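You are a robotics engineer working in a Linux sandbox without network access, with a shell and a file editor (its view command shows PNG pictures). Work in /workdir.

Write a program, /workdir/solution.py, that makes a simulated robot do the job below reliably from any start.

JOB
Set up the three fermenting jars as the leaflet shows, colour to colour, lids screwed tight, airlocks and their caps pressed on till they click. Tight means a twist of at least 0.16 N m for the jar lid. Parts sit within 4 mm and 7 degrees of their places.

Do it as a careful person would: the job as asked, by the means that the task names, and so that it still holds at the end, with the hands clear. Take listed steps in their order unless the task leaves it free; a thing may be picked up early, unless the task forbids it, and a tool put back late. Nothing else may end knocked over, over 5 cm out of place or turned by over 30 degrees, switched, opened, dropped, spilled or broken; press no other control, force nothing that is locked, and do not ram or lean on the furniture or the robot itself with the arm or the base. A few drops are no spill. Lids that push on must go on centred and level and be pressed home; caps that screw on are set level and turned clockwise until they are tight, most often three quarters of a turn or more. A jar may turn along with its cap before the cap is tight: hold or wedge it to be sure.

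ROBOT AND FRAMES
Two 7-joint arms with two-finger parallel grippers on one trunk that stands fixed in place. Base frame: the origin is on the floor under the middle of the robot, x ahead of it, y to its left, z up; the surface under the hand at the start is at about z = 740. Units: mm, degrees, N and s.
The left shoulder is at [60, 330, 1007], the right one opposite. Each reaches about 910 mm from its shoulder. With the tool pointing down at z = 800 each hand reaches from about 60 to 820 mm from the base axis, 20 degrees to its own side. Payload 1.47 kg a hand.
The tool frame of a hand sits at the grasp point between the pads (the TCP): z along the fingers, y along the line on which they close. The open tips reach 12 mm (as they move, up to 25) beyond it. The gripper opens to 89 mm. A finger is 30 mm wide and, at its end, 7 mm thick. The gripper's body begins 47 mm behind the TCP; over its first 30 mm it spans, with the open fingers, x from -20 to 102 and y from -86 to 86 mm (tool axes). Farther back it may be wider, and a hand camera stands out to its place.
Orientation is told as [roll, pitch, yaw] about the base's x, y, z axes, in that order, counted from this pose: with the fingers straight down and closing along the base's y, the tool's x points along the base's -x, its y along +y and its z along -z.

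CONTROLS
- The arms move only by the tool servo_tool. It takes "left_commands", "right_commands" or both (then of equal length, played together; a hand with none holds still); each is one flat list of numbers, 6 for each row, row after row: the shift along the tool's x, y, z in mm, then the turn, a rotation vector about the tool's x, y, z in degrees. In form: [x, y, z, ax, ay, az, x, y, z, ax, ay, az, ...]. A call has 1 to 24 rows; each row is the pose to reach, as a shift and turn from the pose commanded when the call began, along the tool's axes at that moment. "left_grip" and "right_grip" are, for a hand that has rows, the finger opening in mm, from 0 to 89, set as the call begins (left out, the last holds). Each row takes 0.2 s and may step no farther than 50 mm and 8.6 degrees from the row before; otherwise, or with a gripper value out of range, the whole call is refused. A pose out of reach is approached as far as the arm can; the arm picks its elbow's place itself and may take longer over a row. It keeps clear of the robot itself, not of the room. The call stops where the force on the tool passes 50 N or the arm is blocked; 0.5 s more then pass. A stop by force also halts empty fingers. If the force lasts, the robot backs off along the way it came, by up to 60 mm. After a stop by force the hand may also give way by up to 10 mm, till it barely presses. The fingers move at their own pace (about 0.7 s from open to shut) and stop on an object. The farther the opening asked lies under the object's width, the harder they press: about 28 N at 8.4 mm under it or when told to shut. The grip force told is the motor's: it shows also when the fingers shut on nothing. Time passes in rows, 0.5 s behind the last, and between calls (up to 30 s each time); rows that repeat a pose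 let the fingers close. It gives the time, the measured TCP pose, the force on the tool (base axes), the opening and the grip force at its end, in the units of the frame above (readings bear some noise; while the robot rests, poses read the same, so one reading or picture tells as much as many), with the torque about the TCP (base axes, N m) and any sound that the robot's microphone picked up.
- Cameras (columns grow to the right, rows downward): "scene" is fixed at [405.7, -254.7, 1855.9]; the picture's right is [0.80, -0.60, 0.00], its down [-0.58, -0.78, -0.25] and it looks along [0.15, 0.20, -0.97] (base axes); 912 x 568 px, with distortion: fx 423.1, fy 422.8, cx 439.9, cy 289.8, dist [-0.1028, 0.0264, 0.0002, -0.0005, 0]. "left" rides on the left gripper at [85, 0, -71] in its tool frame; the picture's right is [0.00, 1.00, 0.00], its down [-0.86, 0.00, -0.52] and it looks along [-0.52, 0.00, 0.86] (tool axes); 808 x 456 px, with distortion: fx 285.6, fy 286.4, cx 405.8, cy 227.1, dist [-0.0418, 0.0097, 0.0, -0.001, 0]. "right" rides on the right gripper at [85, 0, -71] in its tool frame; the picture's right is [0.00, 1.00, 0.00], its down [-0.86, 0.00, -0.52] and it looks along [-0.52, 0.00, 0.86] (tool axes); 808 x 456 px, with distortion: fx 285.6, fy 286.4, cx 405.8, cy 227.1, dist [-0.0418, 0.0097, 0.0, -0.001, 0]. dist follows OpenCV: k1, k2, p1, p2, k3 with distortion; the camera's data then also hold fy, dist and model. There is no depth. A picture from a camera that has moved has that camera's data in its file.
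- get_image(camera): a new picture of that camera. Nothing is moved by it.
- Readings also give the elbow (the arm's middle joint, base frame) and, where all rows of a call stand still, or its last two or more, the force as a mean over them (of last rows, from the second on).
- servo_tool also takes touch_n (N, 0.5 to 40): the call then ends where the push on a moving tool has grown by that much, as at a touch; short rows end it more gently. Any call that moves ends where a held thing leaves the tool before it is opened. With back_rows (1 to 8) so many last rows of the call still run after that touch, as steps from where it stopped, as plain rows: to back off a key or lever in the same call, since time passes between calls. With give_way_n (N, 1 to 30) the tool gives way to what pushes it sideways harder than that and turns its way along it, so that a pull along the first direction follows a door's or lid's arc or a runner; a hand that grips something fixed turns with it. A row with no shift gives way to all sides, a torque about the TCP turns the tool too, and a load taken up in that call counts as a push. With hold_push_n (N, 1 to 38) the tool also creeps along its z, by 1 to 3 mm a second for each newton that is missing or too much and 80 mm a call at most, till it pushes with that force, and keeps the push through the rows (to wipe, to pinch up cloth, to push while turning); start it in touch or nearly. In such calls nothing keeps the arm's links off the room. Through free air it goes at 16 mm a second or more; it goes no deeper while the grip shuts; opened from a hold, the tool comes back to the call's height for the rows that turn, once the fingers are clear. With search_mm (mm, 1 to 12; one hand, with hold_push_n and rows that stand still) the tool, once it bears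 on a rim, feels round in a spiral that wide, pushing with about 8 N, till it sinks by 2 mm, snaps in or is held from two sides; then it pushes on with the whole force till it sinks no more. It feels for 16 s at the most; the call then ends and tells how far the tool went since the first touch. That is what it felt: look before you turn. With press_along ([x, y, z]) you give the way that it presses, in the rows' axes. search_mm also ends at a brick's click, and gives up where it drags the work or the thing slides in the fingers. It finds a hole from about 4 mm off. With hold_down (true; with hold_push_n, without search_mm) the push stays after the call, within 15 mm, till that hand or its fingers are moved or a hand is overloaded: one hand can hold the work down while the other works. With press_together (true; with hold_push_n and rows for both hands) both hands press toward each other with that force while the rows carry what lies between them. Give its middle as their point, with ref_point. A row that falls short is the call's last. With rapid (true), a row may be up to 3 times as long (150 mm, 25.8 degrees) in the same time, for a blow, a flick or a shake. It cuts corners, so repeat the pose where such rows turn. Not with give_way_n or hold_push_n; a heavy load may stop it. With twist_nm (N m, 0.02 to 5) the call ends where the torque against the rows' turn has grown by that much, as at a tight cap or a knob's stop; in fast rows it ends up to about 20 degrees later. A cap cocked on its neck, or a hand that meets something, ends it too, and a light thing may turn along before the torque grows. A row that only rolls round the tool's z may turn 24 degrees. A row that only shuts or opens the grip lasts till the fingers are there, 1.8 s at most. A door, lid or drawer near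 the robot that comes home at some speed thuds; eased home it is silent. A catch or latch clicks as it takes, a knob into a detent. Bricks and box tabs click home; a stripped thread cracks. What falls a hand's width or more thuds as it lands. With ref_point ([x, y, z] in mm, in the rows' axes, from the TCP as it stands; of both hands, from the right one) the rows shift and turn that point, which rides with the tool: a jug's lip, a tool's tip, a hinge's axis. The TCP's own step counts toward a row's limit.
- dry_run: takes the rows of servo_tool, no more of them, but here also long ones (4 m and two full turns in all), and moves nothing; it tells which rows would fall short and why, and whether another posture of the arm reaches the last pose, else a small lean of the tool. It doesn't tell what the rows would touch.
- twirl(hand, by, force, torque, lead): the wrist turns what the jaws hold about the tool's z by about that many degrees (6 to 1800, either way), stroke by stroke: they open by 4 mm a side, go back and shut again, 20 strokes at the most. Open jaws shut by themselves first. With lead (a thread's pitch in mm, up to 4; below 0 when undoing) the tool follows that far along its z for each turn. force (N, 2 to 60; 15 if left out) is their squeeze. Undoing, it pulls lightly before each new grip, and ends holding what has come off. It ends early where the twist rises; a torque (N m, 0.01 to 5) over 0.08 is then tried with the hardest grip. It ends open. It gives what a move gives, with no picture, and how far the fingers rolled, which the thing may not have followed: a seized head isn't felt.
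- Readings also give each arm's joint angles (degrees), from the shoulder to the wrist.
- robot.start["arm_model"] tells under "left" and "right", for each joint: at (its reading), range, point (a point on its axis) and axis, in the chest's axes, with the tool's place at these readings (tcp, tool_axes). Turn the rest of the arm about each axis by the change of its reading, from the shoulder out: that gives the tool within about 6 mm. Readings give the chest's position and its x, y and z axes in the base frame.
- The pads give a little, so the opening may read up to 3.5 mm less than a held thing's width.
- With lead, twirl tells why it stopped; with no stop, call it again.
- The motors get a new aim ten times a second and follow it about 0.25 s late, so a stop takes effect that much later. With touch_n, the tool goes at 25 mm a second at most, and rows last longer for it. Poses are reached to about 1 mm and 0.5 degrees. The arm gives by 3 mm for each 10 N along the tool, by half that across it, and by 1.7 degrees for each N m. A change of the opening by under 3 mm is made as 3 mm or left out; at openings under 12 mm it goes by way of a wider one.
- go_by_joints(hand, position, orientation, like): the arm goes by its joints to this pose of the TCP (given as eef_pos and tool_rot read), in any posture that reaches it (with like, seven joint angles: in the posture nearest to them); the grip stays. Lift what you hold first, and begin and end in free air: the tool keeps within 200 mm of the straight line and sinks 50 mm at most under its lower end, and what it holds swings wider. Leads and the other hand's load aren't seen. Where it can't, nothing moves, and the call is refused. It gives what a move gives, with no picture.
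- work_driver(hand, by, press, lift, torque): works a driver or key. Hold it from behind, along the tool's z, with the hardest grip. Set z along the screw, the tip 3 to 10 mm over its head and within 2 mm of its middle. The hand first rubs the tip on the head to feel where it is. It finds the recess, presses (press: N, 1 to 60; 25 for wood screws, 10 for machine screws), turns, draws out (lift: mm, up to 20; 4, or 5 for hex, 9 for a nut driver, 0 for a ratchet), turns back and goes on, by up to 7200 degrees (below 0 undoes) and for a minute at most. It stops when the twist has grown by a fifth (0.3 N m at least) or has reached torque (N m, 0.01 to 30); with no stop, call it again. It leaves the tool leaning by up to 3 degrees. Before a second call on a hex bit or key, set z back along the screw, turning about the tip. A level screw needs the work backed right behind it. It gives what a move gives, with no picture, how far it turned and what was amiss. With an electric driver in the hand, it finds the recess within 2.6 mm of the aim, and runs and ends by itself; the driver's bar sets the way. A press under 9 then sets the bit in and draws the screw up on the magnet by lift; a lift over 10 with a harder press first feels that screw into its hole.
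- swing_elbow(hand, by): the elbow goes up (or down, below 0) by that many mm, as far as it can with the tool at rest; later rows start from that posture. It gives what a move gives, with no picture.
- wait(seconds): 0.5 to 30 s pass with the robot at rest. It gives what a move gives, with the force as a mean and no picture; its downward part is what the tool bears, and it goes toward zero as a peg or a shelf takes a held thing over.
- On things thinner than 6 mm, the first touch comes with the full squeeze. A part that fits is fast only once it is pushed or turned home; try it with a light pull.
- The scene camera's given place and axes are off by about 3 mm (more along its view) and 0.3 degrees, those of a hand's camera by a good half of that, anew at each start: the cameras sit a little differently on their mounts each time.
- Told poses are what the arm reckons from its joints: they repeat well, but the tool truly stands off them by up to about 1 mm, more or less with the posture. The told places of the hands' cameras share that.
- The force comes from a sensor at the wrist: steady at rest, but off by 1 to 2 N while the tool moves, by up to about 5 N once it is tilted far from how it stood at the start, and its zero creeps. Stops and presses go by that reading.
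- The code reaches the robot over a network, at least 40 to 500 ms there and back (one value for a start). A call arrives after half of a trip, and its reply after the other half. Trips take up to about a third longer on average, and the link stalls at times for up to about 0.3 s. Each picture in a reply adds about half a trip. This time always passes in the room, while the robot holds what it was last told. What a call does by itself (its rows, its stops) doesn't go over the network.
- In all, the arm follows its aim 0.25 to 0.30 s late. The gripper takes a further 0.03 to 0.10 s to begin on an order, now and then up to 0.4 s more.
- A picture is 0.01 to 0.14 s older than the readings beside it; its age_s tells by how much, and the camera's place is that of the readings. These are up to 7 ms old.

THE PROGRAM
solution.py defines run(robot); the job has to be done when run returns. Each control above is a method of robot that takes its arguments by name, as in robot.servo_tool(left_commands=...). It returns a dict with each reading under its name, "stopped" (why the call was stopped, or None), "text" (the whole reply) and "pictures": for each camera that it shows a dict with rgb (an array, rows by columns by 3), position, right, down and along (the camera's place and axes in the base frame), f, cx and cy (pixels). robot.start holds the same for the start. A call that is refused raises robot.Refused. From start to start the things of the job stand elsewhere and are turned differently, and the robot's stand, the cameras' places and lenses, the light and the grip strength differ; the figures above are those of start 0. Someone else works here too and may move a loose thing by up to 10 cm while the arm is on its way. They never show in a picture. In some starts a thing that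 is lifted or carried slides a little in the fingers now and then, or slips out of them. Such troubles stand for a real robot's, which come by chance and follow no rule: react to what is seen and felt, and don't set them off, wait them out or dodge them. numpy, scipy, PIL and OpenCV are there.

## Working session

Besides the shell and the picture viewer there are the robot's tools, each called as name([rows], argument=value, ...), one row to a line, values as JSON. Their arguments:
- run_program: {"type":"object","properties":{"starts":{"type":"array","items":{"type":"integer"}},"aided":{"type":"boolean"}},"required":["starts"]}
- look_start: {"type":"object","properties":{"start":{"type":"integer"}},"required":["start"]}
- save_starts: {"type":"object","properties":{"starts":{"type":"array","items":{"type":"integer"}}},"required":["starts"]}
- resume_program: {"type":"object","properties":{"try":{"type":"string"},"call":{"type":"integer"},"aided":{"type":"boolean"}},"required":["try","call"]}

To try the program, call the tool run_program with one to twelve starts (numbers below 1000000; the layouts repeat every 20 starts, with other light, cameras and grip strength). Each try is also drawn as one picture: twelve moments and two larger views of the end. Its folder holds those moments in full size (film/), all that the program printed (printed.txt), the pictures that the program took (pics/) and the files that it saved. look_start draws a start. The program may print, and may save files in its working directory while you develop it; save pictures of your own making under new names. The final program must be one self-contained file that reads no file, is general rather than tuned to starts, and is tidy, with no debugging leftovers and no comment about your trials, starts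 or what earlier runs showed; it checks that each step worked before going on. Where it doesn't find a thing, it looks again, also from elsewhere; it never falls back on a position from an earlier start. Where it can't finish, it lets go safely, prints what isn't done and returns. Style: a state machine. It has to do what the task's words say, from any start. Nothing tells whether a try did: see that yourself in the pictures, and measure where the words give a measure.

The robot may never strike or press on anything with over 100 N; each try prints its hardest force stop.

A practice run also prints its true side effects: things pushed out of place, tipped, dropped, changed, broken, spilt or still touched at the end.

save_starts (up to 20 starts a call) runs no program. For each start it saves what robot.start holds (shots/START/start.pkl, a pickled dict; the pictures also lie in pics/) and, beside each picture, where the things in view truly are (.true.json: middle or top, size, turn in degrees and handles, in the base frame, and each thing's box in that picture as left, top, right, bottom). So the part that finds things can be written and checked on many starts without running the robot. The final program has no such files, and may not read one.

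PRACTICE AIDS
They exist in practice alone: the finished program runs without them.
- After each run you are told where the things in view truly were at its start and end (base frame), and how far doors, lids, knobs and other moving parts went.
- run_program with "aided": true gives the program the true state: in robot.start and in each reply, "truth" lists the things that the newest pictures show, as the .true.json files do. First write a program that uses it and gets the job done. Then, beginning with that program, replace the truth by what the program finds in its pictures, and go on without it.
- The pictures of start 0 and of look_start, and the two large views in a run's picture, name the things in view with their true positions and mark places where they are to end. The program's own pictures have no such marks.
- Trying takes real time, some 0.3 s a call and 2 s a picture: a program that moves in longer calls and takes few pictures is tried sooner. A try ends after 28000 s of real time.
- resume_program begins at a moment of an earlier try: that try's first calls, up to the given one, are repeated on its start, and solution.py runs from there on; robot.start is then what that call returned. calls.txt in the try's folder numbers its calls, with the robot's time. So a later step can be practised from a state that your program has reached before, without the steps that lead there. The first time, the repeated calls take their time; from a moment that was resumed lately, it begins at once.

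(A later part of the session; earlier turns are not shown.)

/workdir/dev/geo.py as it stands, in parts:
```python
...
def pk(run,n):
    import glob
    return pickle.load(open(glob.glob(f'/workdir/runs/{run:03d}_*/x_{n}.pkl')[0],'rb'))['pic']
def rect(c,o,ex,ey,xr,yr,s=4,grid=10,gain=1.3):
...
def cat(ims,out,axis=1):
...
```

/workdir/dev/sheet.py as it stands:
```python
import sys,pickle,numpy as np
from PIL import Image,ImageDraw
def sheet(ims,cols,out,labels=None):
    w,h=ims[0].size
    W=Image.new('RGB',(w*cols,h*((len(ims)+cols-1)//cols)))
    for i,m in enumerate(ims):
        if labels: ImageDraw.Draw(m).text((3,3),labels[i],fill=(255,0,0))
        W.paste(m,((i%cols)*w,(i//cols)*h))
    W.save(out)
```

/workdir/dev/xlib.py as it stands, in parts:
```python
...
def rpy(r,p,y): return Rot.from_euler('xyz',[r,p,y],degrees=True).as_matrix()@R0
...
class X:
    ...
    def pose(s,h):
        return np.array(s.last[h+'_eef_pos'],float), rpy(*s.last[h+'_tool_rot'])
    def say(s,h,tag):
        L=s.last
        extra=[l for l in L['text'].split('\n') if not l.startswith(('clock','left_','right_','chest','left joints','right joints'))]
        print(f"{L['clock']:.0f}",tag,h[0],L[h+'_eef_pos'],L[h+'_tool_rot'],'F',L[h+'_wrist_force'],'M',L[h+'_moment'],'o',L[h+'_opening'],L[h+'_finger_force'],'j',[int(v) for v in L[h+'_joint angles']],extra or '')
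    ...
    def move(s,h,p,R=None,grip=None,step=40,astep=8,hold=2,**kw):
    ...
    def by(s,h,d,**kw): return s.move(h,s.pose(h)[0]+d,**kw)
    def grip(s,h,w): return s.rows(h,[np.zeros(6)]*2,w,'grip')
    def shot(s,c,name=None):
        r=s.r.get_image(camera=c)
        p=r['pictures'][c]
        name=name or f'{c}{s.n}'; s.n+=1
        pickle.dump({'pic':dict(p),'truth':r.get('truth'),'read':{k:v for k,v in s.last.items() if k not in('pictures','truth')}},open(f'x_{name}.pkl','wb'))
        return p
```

run_program(starts=[0])

```text
start 0: the program ran to its end; ended at 98 s after 64 calls; force stops 0; side effects: none; picture: runs/005_start0/film.png
truly, at the start (base frame, mm): jar stand middle [620.0, -50.0, 755.0], turned -99.0 degrees; cabbage jar middle [674.0, 202.0, 778.0], turned 33.0 degrees; pickling weight middle [445.0, 96.0, 752.0], turned 11.0 degrees; airlock bell middle [882.0, -367.0, 755.0], turned -69.0 degrees; beetroot jar middle [691.0, 446.0, 778.0], turned -64.0 degrees; pickling weight middle [430.0, -23.0, 752.0], turned 109.0 degrees; airlock bell middle [616.0, -413.0, 755.0], turned -128.0 degrees; carrot jar middle [758.0, -1.0, 778.0], turned -42.0 degrees; pickling weight middle [558.0, 293.0, 752.0], turned -50.0 degrees; airlock bell middle [664.0, -436.0, 755.0], turned 3.0 degrees; wooden tamper middle [753.0, -96.0, 799.0], turned -30.0 degrees; date slate middle [775.0, 145.0, 770.0], turned 38.0 degrees; jar lid middle [502.0, 183.0, 751.0], turned -68.0 degrees; airlock cup middle [462.0, -120.0, 757.0], turned 176.0 degrees; airlock cap middle [471.0, -298.0, 746.0], turned 0.0 degrees; jar lid middle [825.0, 307.0, 751.0], turned 68.0 degrees
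truly, at the end (base frame, mm): jar stand middle [620.0, -50.0, 755.0], turned -99.0 degrees; cabbage jar middle [674.0, 202.0, 778.0], turned 33.0 degrees; pickling weight middle [445.0, 96.0, 752.0], turned 11.0 degrees; airlock bell middle [882.0, -367.0, 755.0], turned -69.0 degrees; beetroot jar middle [691.0, 446.0, 778.0], turned -64.0 degrees; pickling weight middle [430.0, -23.0, 752.0], turned 109.0 degrees; airlock bell middle [616.0, -413.0, 755.0], turned -128.0 degrees; carrot jar middle [758.0, -1.0, 778.0], turned -42.0 degrees; pickling weight middle [558.0, 293.0, 752.0], turned -50.0 degrees; airlock bell middle [664.0, -436.0, 755.0], turned 3.0 degrees; wooden tamper middle [753.0, -96.0, 799.0], turned -30.0 degrees; date slate middle [775.0, 145.0, 770.0], turned 38.0 degrees; jar lid middle [502.0, 183.0, 751.0], turned -68.0 degrees; airlock cup middle [462.0, -120.0, 757.0], turned 176.0 degrees; airlock cap middle [471.0, -298.0, 746.0], turned 0.0 degrees; jar lid middle [825.0, 307.0, 751.0], turned 68.0 degrees
 [400.3, 250.6, 764.1] [-0.1, 0.1, 150.1] F [-0.4, 0.3, 0.4] M [-0.03, -0.02, -0.01] o 0.0 22.6 j [13, 3, 0, 154, 0, 22, -16] ["stopped in row 6 (left hand): the force on the tool changed by as much as was asked; the commanded pose now lies on the row's line, as far along as the tool got"]
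57 wait l [400.3, 250.6, 764.1] [-0.1, 0.2, 150.1] F [-0.3, 0.3, 0.0] M [-0.05, -0.04, -0.01] o 0.0 22.5 j [13, 3, 0, 154, 0, 22, -16] 
58 move l [399.6, 249.7, 774.9] [-0.1, 0.2, 150.1] F [-0.2, 0.2, -0.6] M [-0.02, -0.06, -0.02] o 0.0 22.5 j [13, 0, 0, 154, 0, 24, -16] 
60 move l [400.9, 250.2, 949.9] [-0.1, 0.2, 150.0] F [-0.3, 0.1, -0.8] M [-0.01, -0.04, -0.03] o 88.7 0.1 j [13, -22, 0, 141, 0, 60, -16] 
62 move l [450.3, 118.8, 950.3] [0.0, 0.1, 89.9] F [-0.1, 0.3, -0.8] M [-0.04, -0.01, -0.01] o 88.7 0.1 j [25, -3, 3, 124, 0, 59, -61] 
67 move r [450.0, -95.6, 1094.3] [0.2, -48.8, 89.8] F [-1.1, -0.1, 0.0] M [0.0, -0.12, -0.16] o 88.7 0.1 j [29, -16, -16, 125, 47, 66, 84] 
71 move l [449.8, 120.2, 950.0] [0.1, -0.1, -180.0] F [-0.2, 0.1, -0.6] M [0.0, -0.04, -0.02] o 88.7 0.1 j [21, -3, 6, 124, 0, 59, 27] 
74 move l [449.7, 120.3, 949.9] [-0.1, -0.1, -90.1] F [-0.1, 0.4, -0.6] M [-0.04, -0.02, -0.01] o 88.7 0.1 j [18, -4, 9, 124, 0, 59, 117] 
76 grip l [449.8, 120.3, 949.9] [-0.1, -0.1, -90.2] F [-0.2, 0.4, -0.7] M [-0.04, -0.02, -0.01] o 33.9 0.0 j [18, -4, 9, 124, 0, 59, 117] 
79 move l [399.0, 399.3, 1000.8] [-0.4, -0.2, -179.7] F [-0.4, 0.2, -0.7] M [-0.01, -0.07, 0.0] o 33.9 0.1 j [16, -27, -23, 135, -11, 71, 0] 
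84 move r [500.7, -299.5, 1000.3] [0.0, 0.2, -149.9] F [-0.4, 0.2, 0.4] M [-0.03, -0.05, 0.0] o 88.7 0.1 j [28, -7, -23, 118, -2, 67, -23] 
86 move r [699.9, -380.8, 899.3] [-0.1, -0.1, -90.0] F [-0.7, 0.4, 0.0] M [-0.06, -0.11, 0.0] o 88.7 0.0 j [9, 39, -21, 74, 14, 68, -102] 
88 move r [715.1, -369.4, 840.7] [0.3, 0.0, -90.0] F [-0.5, 0.3, 0.0] M [-0.05, -0.07, 0.0] o 88.7 0.0 j [9, 45, -19, 74, 15, 62, -101] 
92 move r [700.2, -380.7, 899.8] [-0.2, 0.0, 179.9] F [0.0, 0.5, -0.2] M [-0.07, 0.0, 0.0] o 88.7 0.1 j [20, 43, -38, 74, 26, 71, -18] 
93 move r [714.1, -369.8, 840.4] [0.2, -0.2, 179.9] F [-0.3, 0.2, 0.1] M [-0.03, -0.05, 0.0] o 88.7 0.1 j [19, 49, -35, 72, 28, 66, -17] 
97 move r [700.6, -380.1, 899.5] [-0.1, -0.1, 90.3] F [-0.1, 0.3, -0.2] M [-0.05, -0.02, 0.0] o 88.7 0.1 j [27, 48, -51, 73, 37, 74, 66] 
98 move r [715.2, -369.9, 839.6] [-0.1, -0.1, 89.8] F [-0.3, 0.2, 0.5] M [-0.03, -0.04, 0.0] o 88.7 0.1 j [26, 55, -49, 72, 41, 70, 66]
```

```bash
cd /workdir; cut -c1-230 runs/005_start0/printed.txt | awk 'NR<8||/wait/||NR>34'
```

```text
5 move r [399.9, -450.3, 1050.2] [0.0, -0.1, -150.2] F [-0.1, 0.0, -0.1] M [0.01, -0.01, 0.0] o 88.7 0.0 j [30, -31, -38, 125, -19, 81, -30] 
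10 move l [400.0, 249.7, 999.5] [-0.2, 0.1, 150.1] F [0.0, 0.3, -0.3] M [-0.04, 0.0, -0.01] o 88.7 0.0 j [14, -24, -1, 135, 0, 69, -16] 
12 move l [399.2, 249.5, 789.8] [-0.2, 0.1, 150.2] F [-0.2, 0.1, -0.5] M [0.0, -0.03, -0.01] o 88.7 0.2 j [14, -2, 0, 153, 0, 28, -16] 
13 grip l [399.4, 249.5, 790.0] [-0.2, 0.1, 150.2] F [0.0, -0.2, -0.5] M [0.03, 0.0, -0.01] o 88.7 0.1 j [14, -2, 0, 153, 0, 28, -16] 
17 MISS [400. 250. 735.] l [399.6, 249.4, 752.2] [-0.2, 0.1, 150.2] F [-0.3, 0.6, 0.6] M [-0.07, 0.02, -0.03] o 88.7 0.4 j [14, 5, 0, 154, 0, 20, -16] ["stopped in row 15 (left hand): the force on the tool changed by as much as wa
18 wait l [399.6, 249.4, 752.2] [-0.2, 0.1, 150.2] F [-0.5, 0.5, 0.2] M [-0.06, -0.02, -0.02] o 88.7 0.1 j [14, 5, 0, 154, 0, 20, -16] 
19 move l [399.9, 251.0, 774.8] [-0.3, 0.1, 150.2] F [-0.2, 0.0, -0.8] M [0.0, -0.03, -0.02] o 88.7 0.1 j [14, 0, 0, 154, 0, 24, -16] 
24 wait l [400.2, 250.6, 757.2] [0.0, 0.1, 150.1] F [0.0, -0.2, 0.0] M [-0.01, 0.01, 0.0] o 74.8 0.3 j [13, 4, 0, 154, 0, 21, -16] 
29 wait l [400.1, 250.0, 761.0] [0.0, 0.1, 150.1] F [-0.1, 0.2, 0.1] M [-0.01, 0.0, -0.02] o 60.0 0.1 j [13, 3, 0, 154, 0, 22, -16] 
35 wait l [400.1, 250.1, 763.3] [0.0, 0.1, 150.1] F [-0.3, 0.3, -0.2] M [-0.02, -0.02, -0.01] o 46.1 0.1 j [13, 3, 0, 154, 0, 22, -16] 
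40 wait l [399.8, 250.1, 764.7] [-0.1, 0.1, 150.1] F [-0.1, 0.3, 0.2] M [-0.05, -0.01, -0.01] o 33.9 0.0 j [13, 3, 0, 154, 0, 22, -16] 
46 wait l [400.1, 249.8, 765.1] [-0.1, 0.1, 150.1] F [-0.1, 0.1, -0.4] M [-0.03, -0.03, 0.0] o 20.0 0.1 j [13, 3, 0, 154, 0, 22, -16] 
51 wait l [399.6, 249.8, 765.1] [-0.1, 0.2, 150.1] F [0.0, -0.2, 0.1] M [0.02, -0.01, -0.01] o 11.9 0.0 j [13, 3, 0, 154, 0, 22, -16] 
57 wait l [400.3, 250.6, 764.1] [-0.1, 0.2, 150.1] F [-0.3, 0.3, 0.0] M [-0.05, -0.04, -0.01] o 0.0 22.5 j [13, 3, 0, 154, 0, 22, -16] 
58 move l [399.6, 249.7, 774.9] [-0.1, 0.2, 150.1] F [-0.2, 0.2, -0.6] M [-0.02, -0.06, -0.02] o 0.0 22.5 j [13, 0, 0, 154, 0, 24, -16] 
60 move l [400.9, 250.2, 949.9] [-0.1, 0.2, 150.0] F [-0.3, 0.1, -0.8] M [-0.01, -0.04, -0.03] o 88.7 0.1 j [13, -22, 0, 141, 0, 60, -16] 
62 move l [450.3, 118.8, 950.3] [0.0, 0.1, 89.9] F [-0.1, 0.3, -0.8] M [-0.04, -0.01, -0.01] o 88.7 0.1 j [25, -3, 3, 124, 0, 59, -61] 
67 move r [450.0, -95.6, 1094.3] [0.2, -48.8, 89.8] F [-1.1, -0.1, 0.0] M [0.0, -0.12, -0.16] o 88.7 0.1 j [29, -16, -16, 125, 47, 66, 84] 
71 move l [449.8, 120.2, 950.0] [0.1, -0.1, -180.0] F [-0.2, 0.1, -0.6] M [0.0, -0.04, -0.02] o 88.7 0.1 j [21, -3, 6, 124, 0, 59, 27] 
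74 move l [449.7, 120.3, 949.9] [-0.1, -0.1, -90.1] F [-0.1, 0.4, -0.6] M [-0.04, -0.02, -0.01] o 88.7 0.1 j [18, -4, 9, 124, 0, 59, 117] 
76 grip l [449.8, 120.3, 949.9] [-0.1, -0.1, -90.2] F [-0.2, 0.4, -0.7] M [-0.04, -0.02, -0.01] o 33.9 0.0 j [18, -4, 9, 124, 0, 59, 117] 
79 move l [399.0, 399.3, 1000.8] [-0.4, -0.2, -179.7] F [-0.4, 0.2, -0.7] M [-0.01, -0.07, 0.0] o 33.9 0.1 j [16, -27, -23, 135, -11, 71, 0] 
84 move r [500.7, -299.5, 1000.3] [0.0, 0.2, -149.9] F [-0.4, 0.2, 0.4] M [-0.03, -0.05, 0.0] o 88.7 0.1 j [28, -7, -23, 118, -2, 67, -23] 
86 move r [699.9, -380.8, 899.3] [-0.1, -0.1, -90.0] F [-0.7, 0.4, 0.0] M [-0.06, -0.11, 0.0] o 88.7 0.0 j [9, 39, -21, 74, 14, 68, -102] 
88 move r [715.1, -369.4, 840.7] [0.3, 0.0, -90.0] F [-0.5, 0.3, 0.0] M [-0.05, -0.07, 0.0] o 88.7 0.0 j [9, 45, -19, 74, 15, 62, -101] 
92 move r [700.2, -380.7, 899.8] [-0.2, 0.0, 179.9] F [0.0, 0.5, -0.2] M [-0.07, 0.0, 0.0] o 88.7 0.1 j [20, 43, -38, 74, 26, 71, -18] 
93 move r [714.1, -369.8, 840.4] [0.2, -0.2, 179.9] F [-0.3, 0.2, 0.1] M [-0.03, -0.05, 0.0] o 88.7 0.1 j [19, 49, -35, 72, 28, 66, -17] 
97 move r [700.6, -380.1, 899.5] [-0.1, -0.1, 90.3] F [-0.1, 0.3, -0.2] M [-0.05, -0.02, 0.0] o 88.7 0.1 j [27, 48, -51, 73, 37, 74, 66] 
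98 move r [715.2, -369.9, 839.6] [-0.1, -0.1, 89.8] F [-0.3, 0.2, 0.5] M [-0.03, -0.04, 0.0] o 88.7 0.1 j [26, 55, -49, 72, 41, 70, 66] 
```

```bash
cd /workdir; python3 - <<'E'
import sys; sys.path.insert(0,'dev')
from geo import *
o=[450,120,950]
A=rect(pk(5,'handA'),o,[1,0,0],[0,0,1],(-110,110),(-35,230),2.2,20)
B=rect(pk(5,'handB'),o,[1,0,0],[0,0,1],(-90,130),(-35,230),2.2,20)
D=rect(pk(5,'handD'),o,[1,0,0],[0,0,1],(-110,110),(-35,230),2.2,20)
r1=cat([A,B,D],None)
h=np.array(pk(5,'rack1')['position'])
r2=cat([Image.fromarray(pk(5,n)['rgb']).resize((727,410)).__array__() for n in('rack1','fing34')],None)
cat([r1,r2],'pics/a.png',0)
E
```

```text
Traceback (most recent call last):
  File "<stdin>", line 9, in <module>
AttributeError: 'Image' object has no attribute '__array__'
```

View /workdir/pics/a.png

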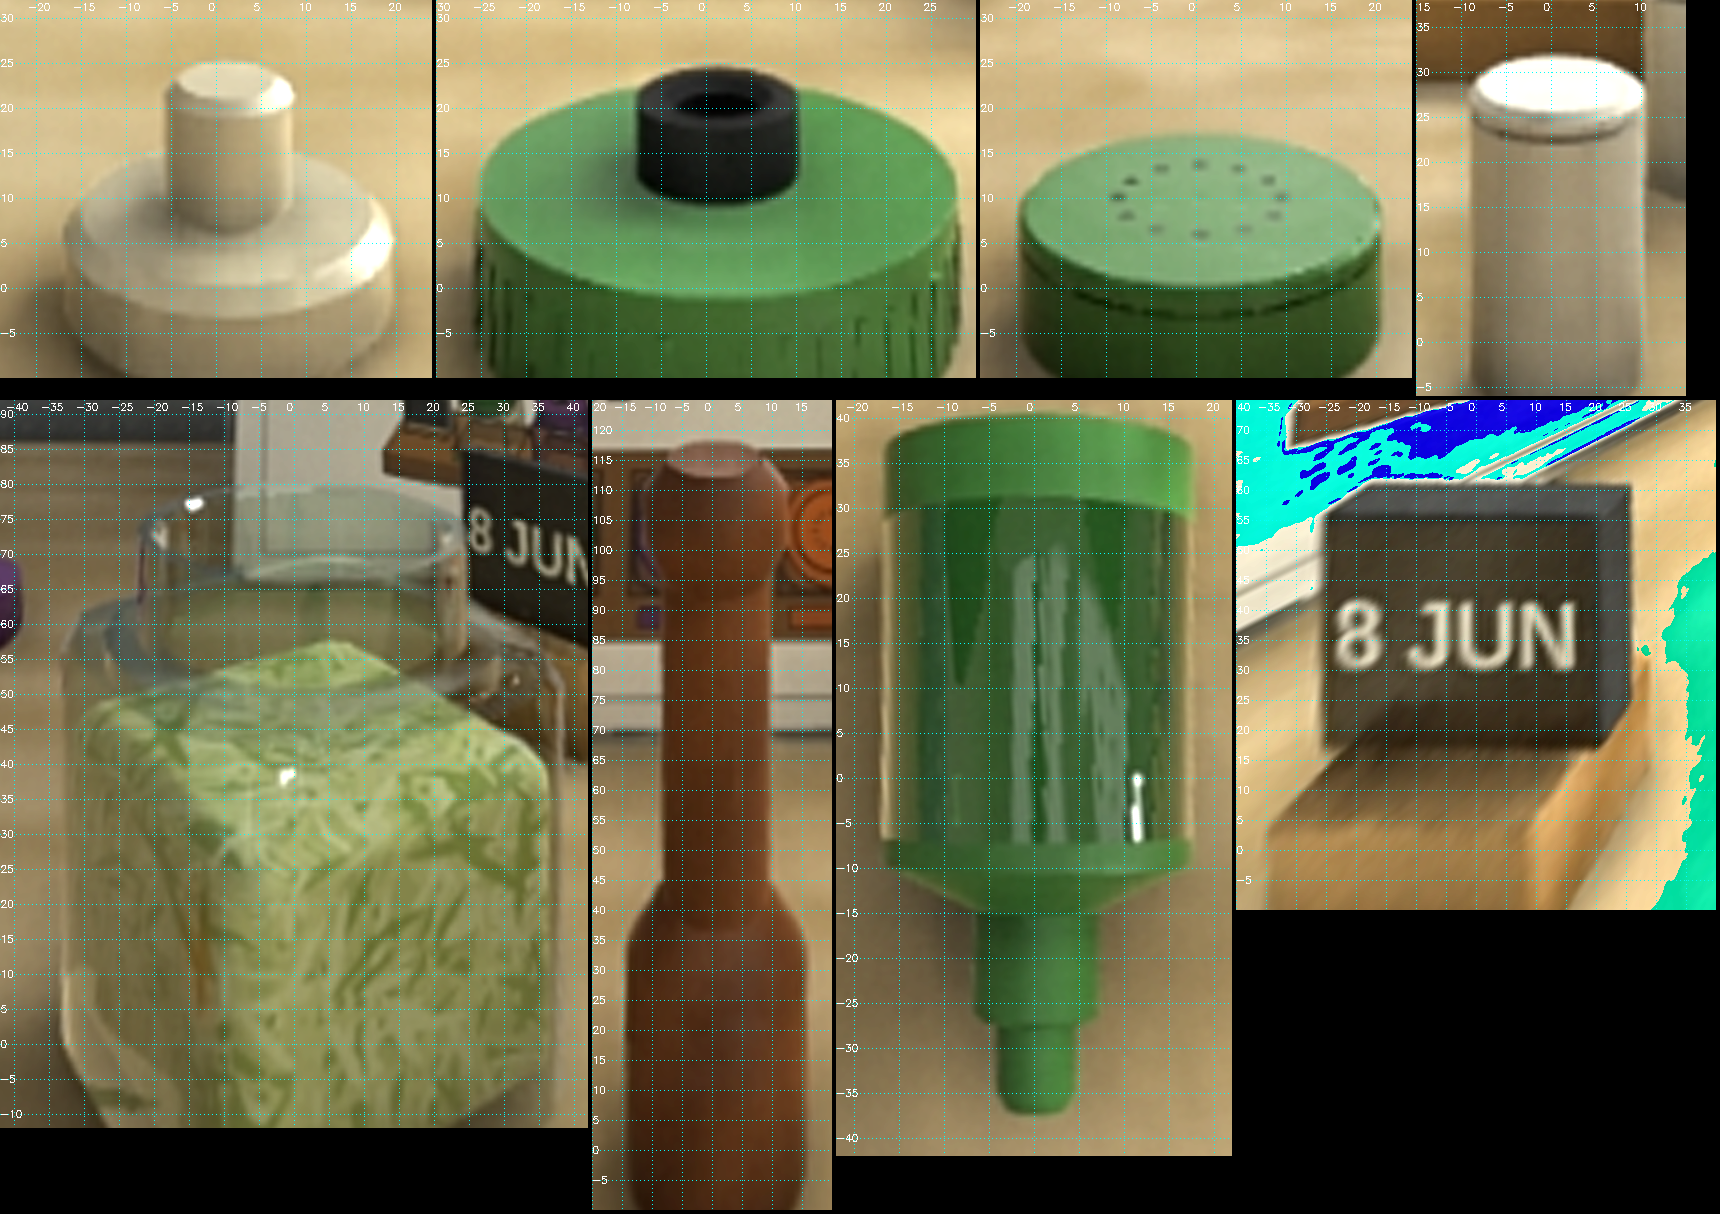

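```bash
cd /workdir; python3 - <<'E'
import sys; sys.path.insert(0,'dev')
from geo import *
o=[450,120,950]
A=rect(pk(5,'handA'),o,[1,0,0],[0,0,1],(-110,110),(-35,230),2.2,20)
B=rect(pk(5,'handB'),o,[1,0,0],[0,0,1],(-90,130),(-35,230),2.2,20)
D=rect(pk(5,'handD'),o,[1,0,0],[0,0,1],(-110,110),(-35,230),2.2,20)
r1=cat([A,B,D],None)
r2=cat([cv2.resize(pk(5,n)['rgb'],(727,410)) for n in('rack1','fing34')],None)
cat([r1,r2],'pics/a.png',0)
E
```

```text
(no output)
```

View /workdir/pics/a.png

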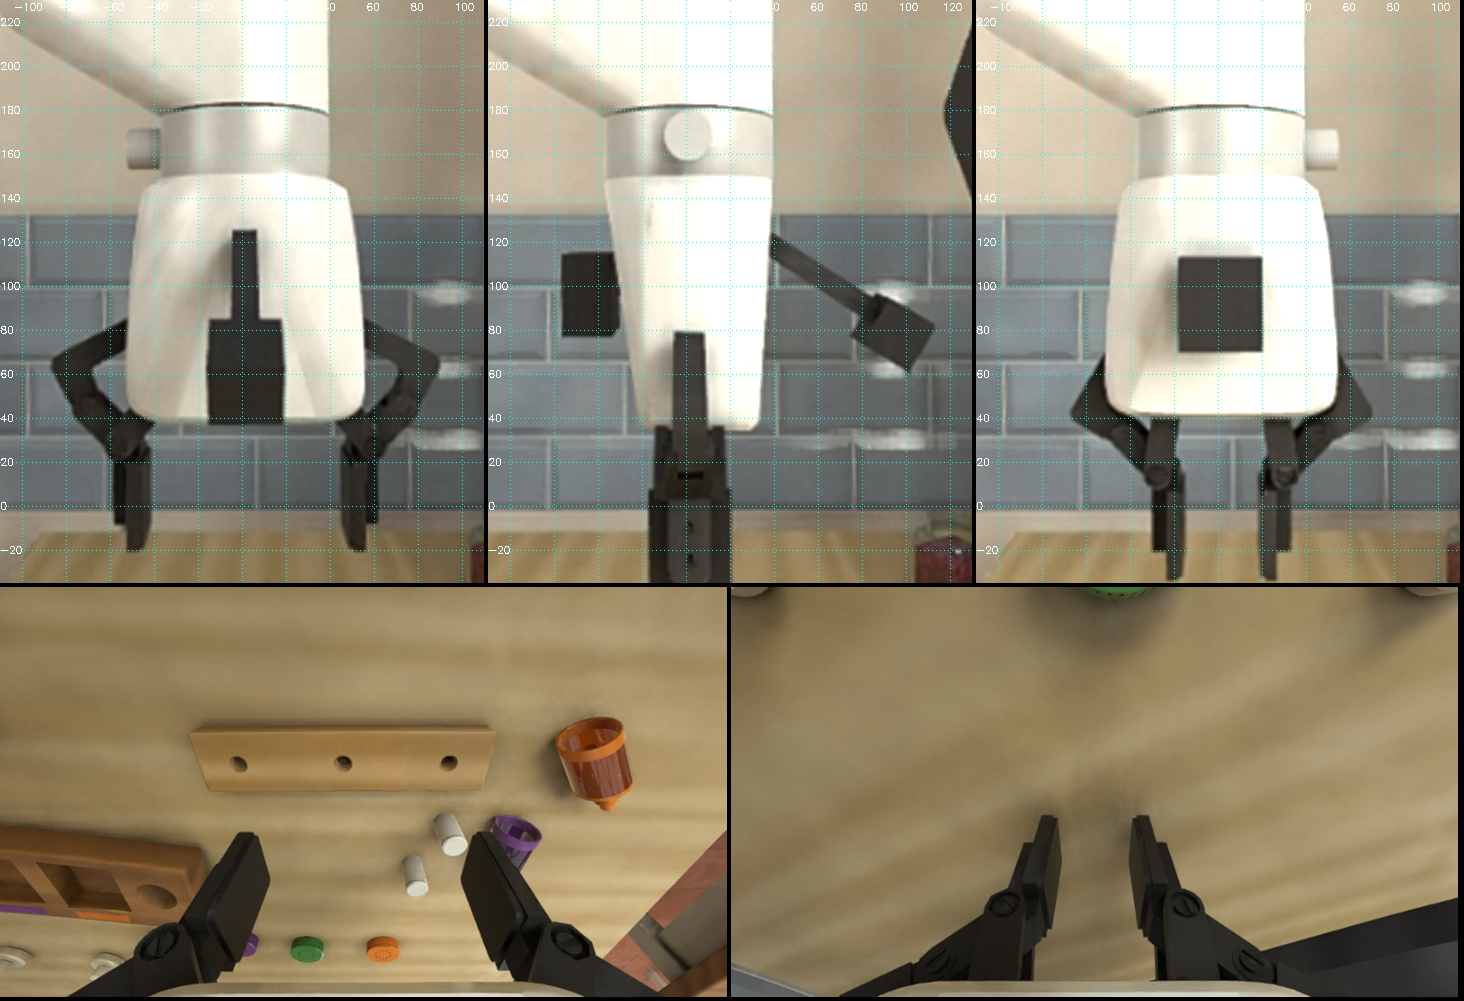

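```bash
cd /workdir; python3 - <<'E'
import sys; sys.path.insert(0,'dev')
from geo import *
ims=[rect(pk(5,f'rack{i}'),[735,-365,756],[0,-1,0],[1,0,0],(-125,125),(-45,45),5) for i in range(3)]
cat(ims,'pics/a.png',0)
E
```

```text
(no output)
```

View /workdir/pics/a.png

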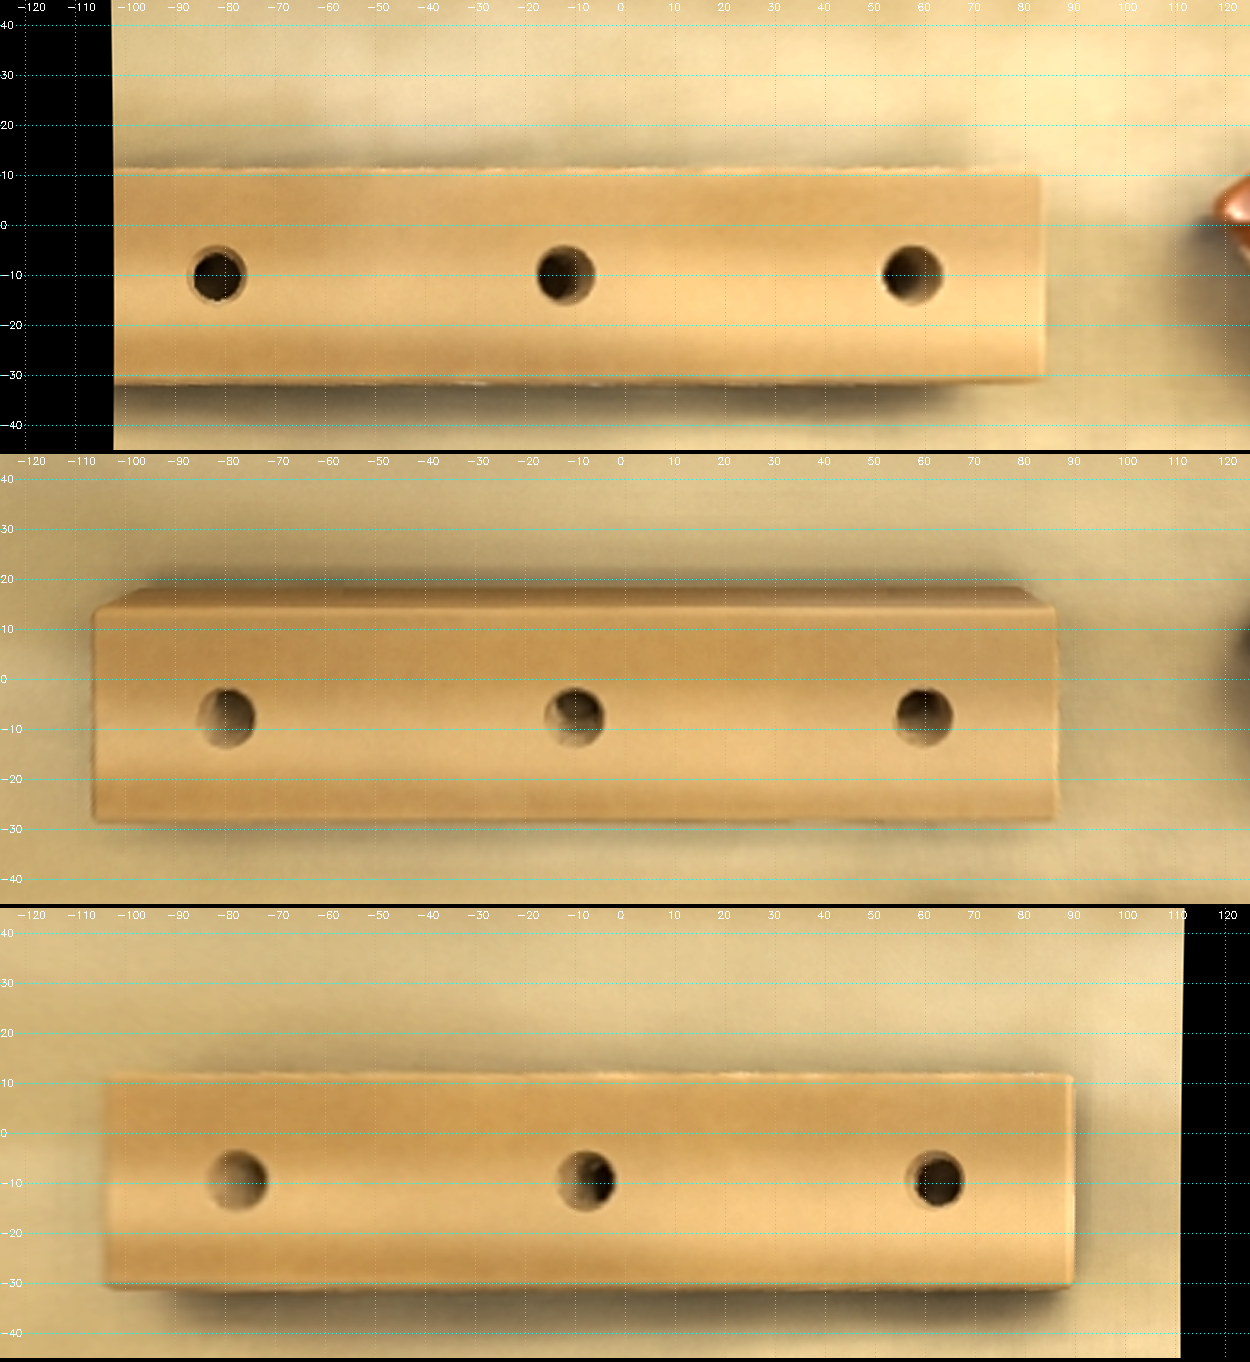

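```bash
cd /workdir; cat >> dev/xlib.py <<'E'
def tip(w): return 25.2-55+np.sqrt(55**2-((w-17)/2)**2)
_a=np.radians(-99); EX=np.array([np.cos(_a),np.sin(_a)]); EY=np.array([-np.sin(_a),np.cos(_a)])
def sp(x,z,y=4): return np.r_[np.array([620.4,-50])+x*EX+y*EY,z]
def fine(x,h,p,R):
    x.move(h,p,R)
    for i in range(2):
        q,Q=x.pose(h)
        if np.linalg.norm(q-p)<0.35: break
        x.move(h,p,R)
def pick(x,h,name,xy,ztip,w,yaw,zs=930):
    R=rpy(0,0,yaw); p=np.r_[xy,ztip+tip(w)]
    x.move(h,[*xy,zs],R,grip=min(89,w+22)); x.move(h,p+[0,0,60],R); x.shot(h,name+'_pre')
    x.move(h,p,R,step=20); x.grip(h,max(0,w-10)); x.shot(h,name+'_gripped'); x.move(h,[*xy,zs],R); x.shot(h,name+'_held')
    return p[2]-740
def down(x,h,d,f=4,**k):
    x.by(h,[0,0,-d],touch_n=f,step=3,hold=0,**k)
E
cat dev/xlib.py > solution.py; cat >> solution.py <<'E'
def run(robot):
    x=X(robot); h='left'
    x.move('right',[350,-480,1000],rpy(0,0,-150))
    off=pick(x,h,'jar',[674,202],778,56,123)
    R=rpy(0,0,81)
    x.move(h,sp(-76,930),R); fine(x,h,sp(-76,778+off),R); x.shot(h,'jar_over')
    down(x,h,35); x.shot(h,'jar_in'); x.grip(h,72); x.by(h,[0,0,60]); x.shot(h,'jar_done'); x.move(h,sp(-76,930))
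    off=pick(x,h,'weight',[445,96],756,14,130)
    x.move(h,sp(-76,930),R); fine(x,h,sp(-76,838+off),R); x.shot(h,'weight_over')
    down(x,h,45); x.shot(h,'weight_in'); x.by(h,[0,0,1.5]); x.grip(h,22); x.by(h,[0,0,50]); x.shot(h,'weight_done'); x.move(h,sp(-76,930))
    off=pick(x,h,'lid',[502,183],742.5,52,130)
    x.move(h,sp(-76,930),R); fine(x,h,sp(-76,838+off),R); x.shot(h,'lid_over')
    down(x,h,35); x.shot(h,'lid_in')
    x.last=robot.twirl(hand=h,by=720,force=25,torque=0.22,lead=3); x.say(h,'twirl')
    x.shot(h,'lid_tw'); x.by(h,[0,0,50]); x.shot(h,'lid_done'); x.move(h,sp(-76,930))
E
```

```text
(no output)
```

run_program(starts=[0])

```text
start 0: the program ran to its end; ended at 111 s after 58 calls; force stops 0; side effects: none; picture: runs/006_start0/film.png
truly, at the start (base frame, mm): jar stand middle [620.0, -50.0, 755.0], turned -99.0 degrees; cabbage jar middle [674.0, 202.0, 778.0], turned 33.0 degrees; pickling weight middle [445.0, 96.0, 752.0], turned 11.0 degrees; airlock bell middle [882.0, -367.0, 755.0], turned -69.0 degrees; beetroot jar middle [691.0, 446.0, 778.0], turned -64.0 degrees; pickling weight middle [430.0, -23.0, 752.0], turned 109.0 degrees; airlock bell middle [616.0, -413.0, 755.0], turned -128.0 degrees; carrot jar middle [758.0, -1.0, 778.0], turned -42.0 degrees; pickling weight middle [558.0, 293.0, 752.0], turned -50.0 degrees; airlock bell middle [664.0, -436.0, 755.0], turned 3.0 degrees; wooden tamper middle [753.0, -96.0, 799.0], turned -30.0 degrees; date slate middle [775.0, 145.0, 770.0], turned 38.0 degrees; jar lid middle [502.0, 183.0, 751.0], turned -68.0 degrees; airlock cup middle [462.0, -120.0, 757.0], turned 176.0 degrees; airlock cap middle [471.0, -298.0, 746.0], turned 0.0 degrees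; jar lid middle [825.0, 307.0, 751.0], turned 68.0 degrees
truly, at the end (base frame, mm): jar stand middle [620.0, -50.0, 755.0], turned -99.0 degrees; cabbage jar middle [636.0, 24.0, 790.0], turned -9.0 degrees; pickling weight middle [636.0, 24.0, 812.0], turned -41.0 degrees; airlock bell middle [882.0, -367.0, 755.0], turned -69.0 degrees; beetroot jar middle [691.0, 446.0, 778.0], turned -64.0 degrees; pickling weight middle [430.0, -23.0, 752.0], turned 109.0 degrees; airlock bell middle [616.0, -413.0, 755.0], turned -128.0 degrees; carrot jar middle [758.0, -1.0, 778.0], turned -42.0 degrees; pickling weight middle [558.0, 293.0, 752.0], turned -50.0 degrees; airlock bell middle [664.0, -436.0, 755.0], turned 3.0 degrees; wooden tamper middle [753.0, -96.0, 799.0], turned -30.0 degrees; date slate middle [775.0, 145.0, 770.0], turned 38.0 degrees; jar lid middle [636.0, 24.0, 827.0], turned 154.0 degrees; airlock cup middle [462.0, -120.0, 757.0], turned 176.0 degrees; airlock cap middle [471.0, -298.0, 746.0], turned 0.0 degrees; jar lid middle [825.0, 307.0, 751.0], turned 68.0 degrees
left hand): the force on the tool changed by as much as was asked; the commanded pose now lies on the row's line, as far along as the tool got"]
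50 move l [637.0, 24.3, 852.0] [0.1, 0.2, 80.6] F [0.0, 0.1, -0.6] M [0.0, 0.0, -0.01] o 13.9 25.9 j [39, 44, -17, 74, 13, 63, -78] 
51 grip l [637.1, 24.3, 852.6] [0.1, 0.2, 80.6] F [0.4, -0.3, 1.1] M [-0.03, -0.01, -0.03] o 22.3 0.1 j [39, 43, -17, 74, 13, 63, -78] 
53 move l [636.5, 24.4, 901.6] [0.1, 0.2, 80.6] F [-0.2, 0.2, -0.4] M [-0.01, -0.03, -0.02] o 22.3 0.0 j [38, 41, -17, 70, 12, 70, -77] 
54 move l [636.4, 24.1, 930.2] [0.1, 0.2, 80.6] F [-0.2, 0.3, -0.5] M [-0.03, -0.04, -0.01] o 22.3 0.0 j [38, 40, -17, 66, 11, 74, -77] 
56 move l [501.1, 183.0, 929.6] [-0.2, -0.1, 130.1] F [-0.1, 0.2, -0.4] M [-0.01, -0.03, -0.02] o 73.7 0.1 j [46, 1, -27, 121, 0, 56, -31] 
58 move l [502.5, 182.9, 824.9] [-0.2, -0.1, 130.1] F [-0.2, -0.2, -0.7] M [0.04, -0.03, -0.02] o 73.7 0.0 j [43, 12, -25, 128, 8, 40, -37] 
60 move l [501.9, 181.8, 764.9] [0.2, 0.0, 130.1] F [0.0, 0.1, -0.5] M [-0.01, -0.01, -0.02] o 73.7 0.0 j [43, 21, -24, 129, 16, 32, -43] 
62 grip l [501.9, 181.8, 765.0] [0.3, 0.0, 130.1] F [-0.2, -0.1, -0.2] M [0.0, -0.02, -0.02] o 50.8 23.6 j [43, 21, -24, 129, 16, 32, -43] 
64 move l [501.8, 183.9, 929.8] [0.2, 0.3, 130.1] F [-0.2, 0.1, -0.7] M [-0.01, -0.04, -0.02] o 50.8 23.8 j [46, 1, -28, 121, 1, 56, -32] 
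66 move l [635.1, 23.7, 929.6] [-0.2, -0.1, 80.9] F [-0.3, 0.0, -0.9] M [0.01, -0.06, -0.01] o 50.8 23.8 j [39, 40, -17, 67, 11, 73, -76] 
68 move l [636.3, 24.2, 862.9] [0.1, -0.1, 80.9] F [-0.6, 0.4, -0.6] M [-0.05, -0.09, -0.01] o 50.8 23.5 j [38, 43, -15, 73, 11, 64, -77] 
70 MISS [636.  24. 828.] l [636.4, 24.1, 846.0] [0.2, -0.1, 80.9] F [-0.1, 0.0, -0.2] M [-0.04, 0.01, -0.01] o 50.8 24.2 j [38, 44, -15, 74, 12, 63, -77] ["stopped in row 8 (left hand): the force on the tool changed by as much as was asked; the commanded pose now lies on the row's line, as far along as the tool got"]
108 twirl l [637.0, 25.2, 840.8] [-0.1, -0.5, 49.1] F [-0.4, 0.3, -0.9] M [-0.03, -0.07, -0.02] o 63.5 0.1 j [21, 43, 8, 75, -7, 61, -98] ['fingers rolled: 400.0', 'strokes: 5', 'stopped: the twist at the wrist rose to the torque asked for']
110 move l [636.2, 24.7, 891.2] [-0.1, -0.5, 49.1] F [-0.2, 0.5, -0.4] M [-0.06, -0.04, 0.0] o 63.5 0.1 j [21, 40, 9, 72, -7, 67, -99] 
111 move l [636.4, 24.9, 929.8] [-0.1, -0.5, 49.1] F [-0.2, 0.5, -0.5] M [-0.05, -0.03, -0.01] o 63.5 0.1 j [21, 39, 9, 67, -6, 73, -99]
```

```bash
cd /workdir; grep -v ' move ' runs/006_start0/printed.txt | cut -c1-600; grep ' move ' runs/006_start0/printed.txt | cut -c1-70 | sed -n '6,9p;16,19p'; tail -3 runs/006_start0/calls.txt
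```

```text
14 grip l [674.6, 201.8, 799.9] [0.0, -0.1, 122.8] F [-0.9, -0.4, -0.3] M [0.0, -0.02, 0.01] o 56.0 26.8 j [29, 43, -23, 85, 19, 54, -56] 
25 MISS [637.  24. 802.] l [636.7, 24.1, 811.9] [0.0, -0.2, 80.8] F [-0.3, 0.4, -2.1] M [-0.04, -0.02, -0.02] o 56.0 27.0 j [38, 46, -15, 76, 13, 58, -78] ["stopped in row 12 (left hand): the force on the tool changed by as much as was asked; the commanded pose now lies on the row's line, as far along as the tool got"]
27 grip l [636.6, 24.1, 811.9] [-0.4, 0.0, 80.8] F [0.1, 0.2, -0.3] M [-0.03, 0.01, -0.01] o 71.6 0.0 j [38, 46, -15, 77, 13, 58, -78] 
37 grip l [445.0, 95.8, 781.6] [-0.3, -0.1, 129.8] F [-0.2, 0.0, -0.2] M [0.01, -0.04, -0.01] o 13.9 25.4 j [53, 16, -21, 132, 10, 32, -26] 
49 MISS [637.  24. 834.] l [637.3, 24.5, 849.8] [0.2, 0.2, 80.6] F [-0.4, 0.0, -0.9] M [-0.03, -0.07, 0.0] o 13.9 25.0 j [39, 44, -17, 74, 13, 63, -78] ["stopped in row 12 (left hand): the force on the tool changed by as much as was asked; the commanded pose now lies on the row's line, as far along as the tool got"]
51 grip l [637.1, 24.3, 852.6] [0.1, 0.2, 80.6] F [0.4, -0.3, 1.1] M [-0.03, -0.01, -0.03] o 22.3 0.1 j [39, 43, -17, 74, 13, 63, -78] 
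62 grip l [501.9, 181.8, 765.0] [0.3, 0.0, 130.1] F [-0.2, -0.1, -0.2] M [0.0, -0.02, -0.02] o 50.8 23.6 j [43, 21, -24, 129, 16, 32, -43] 
70 MISS [636.  24. 828.] l [636.4, 24.1, 846.0] [0.2, -0.1, 80.9] F [-0.1, 0.0, -0.2] M [-0.04, 0.01, -0.01] o 50.8 24.2 j [38, 44, -15, 74, 12, 63, -77] ["stopped in row 8 (left hand): the force on the tool changed by as much as was asked; the commanded pose now lies on the row's line, as far along as the tool got"]
108 twirl l [637.0, 25.2, 840.8] [-0.1, -0.5, 49.1] F [-0.4, 0.3, -0.9] M [-0.03, -0.07, -0.02] o 63.5 0.1 j [21, 43, 8, 75, -7, 61, -98] ['fingers rolled: 400.0', 'strokes: 5', 'stopped: the twist at the wrist rose to the torque asked for']
18 move l [636.3, 24.6, 930.4] [0.2, 0.3, 80.7] F [-0.3, 0.2, -3.0] M 
20 move l [636.1, 24.7, 837.1] [0.0, -0.2, 81.3] F [0.0, 0.2, -3.2] M 
21 move l [636.6, 24.5, 837.6] [0.0, -0.2, 80.8] F [0.0, -0.1, -2.9] M
22 move l [636.6, 24.5, 837.5] [0.0, -0.2, 80.8] F [0.2, 0.0, -2.9] M 
42 move l [636.4, 24.8, 930.0] [0.1, 0.2, 81.1] F [-0.4, 0.0, -0.8] M 
43 move l [636.1, 24.6, 878.4] [0.1, 0.2, 81.1] F [-0.2, 0.0, -0.7] M 
44 move l [635.9, 24.5, 879.5] [-0.1, -0.3, 81.1] F [-0.1, 0.4, -1.1] 
45 move l [637.2, 23.9, 879.5] [0.1, 0.2, 80.6] F [0.0, 0.4, -0.9] M [
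56 109.5 s servo_tool
57 109.6 s get_image
58 110.9 s servo_tool
```

```bash
cd /workdir; python3 - <<'E'
import sys; sys.path.insert(0,'dev')
from geo import *
from sheet import *
N=[f'{a}_{b}' for a in('jar','weight','lid') for b in('pre','held','over','done')]
sheet([Image.fromarray(pk(6,n)['rgb']).crop((206,56,606,456)) for n in N],4,'pics/a.png',N)
E
```

```text
(no output)
```

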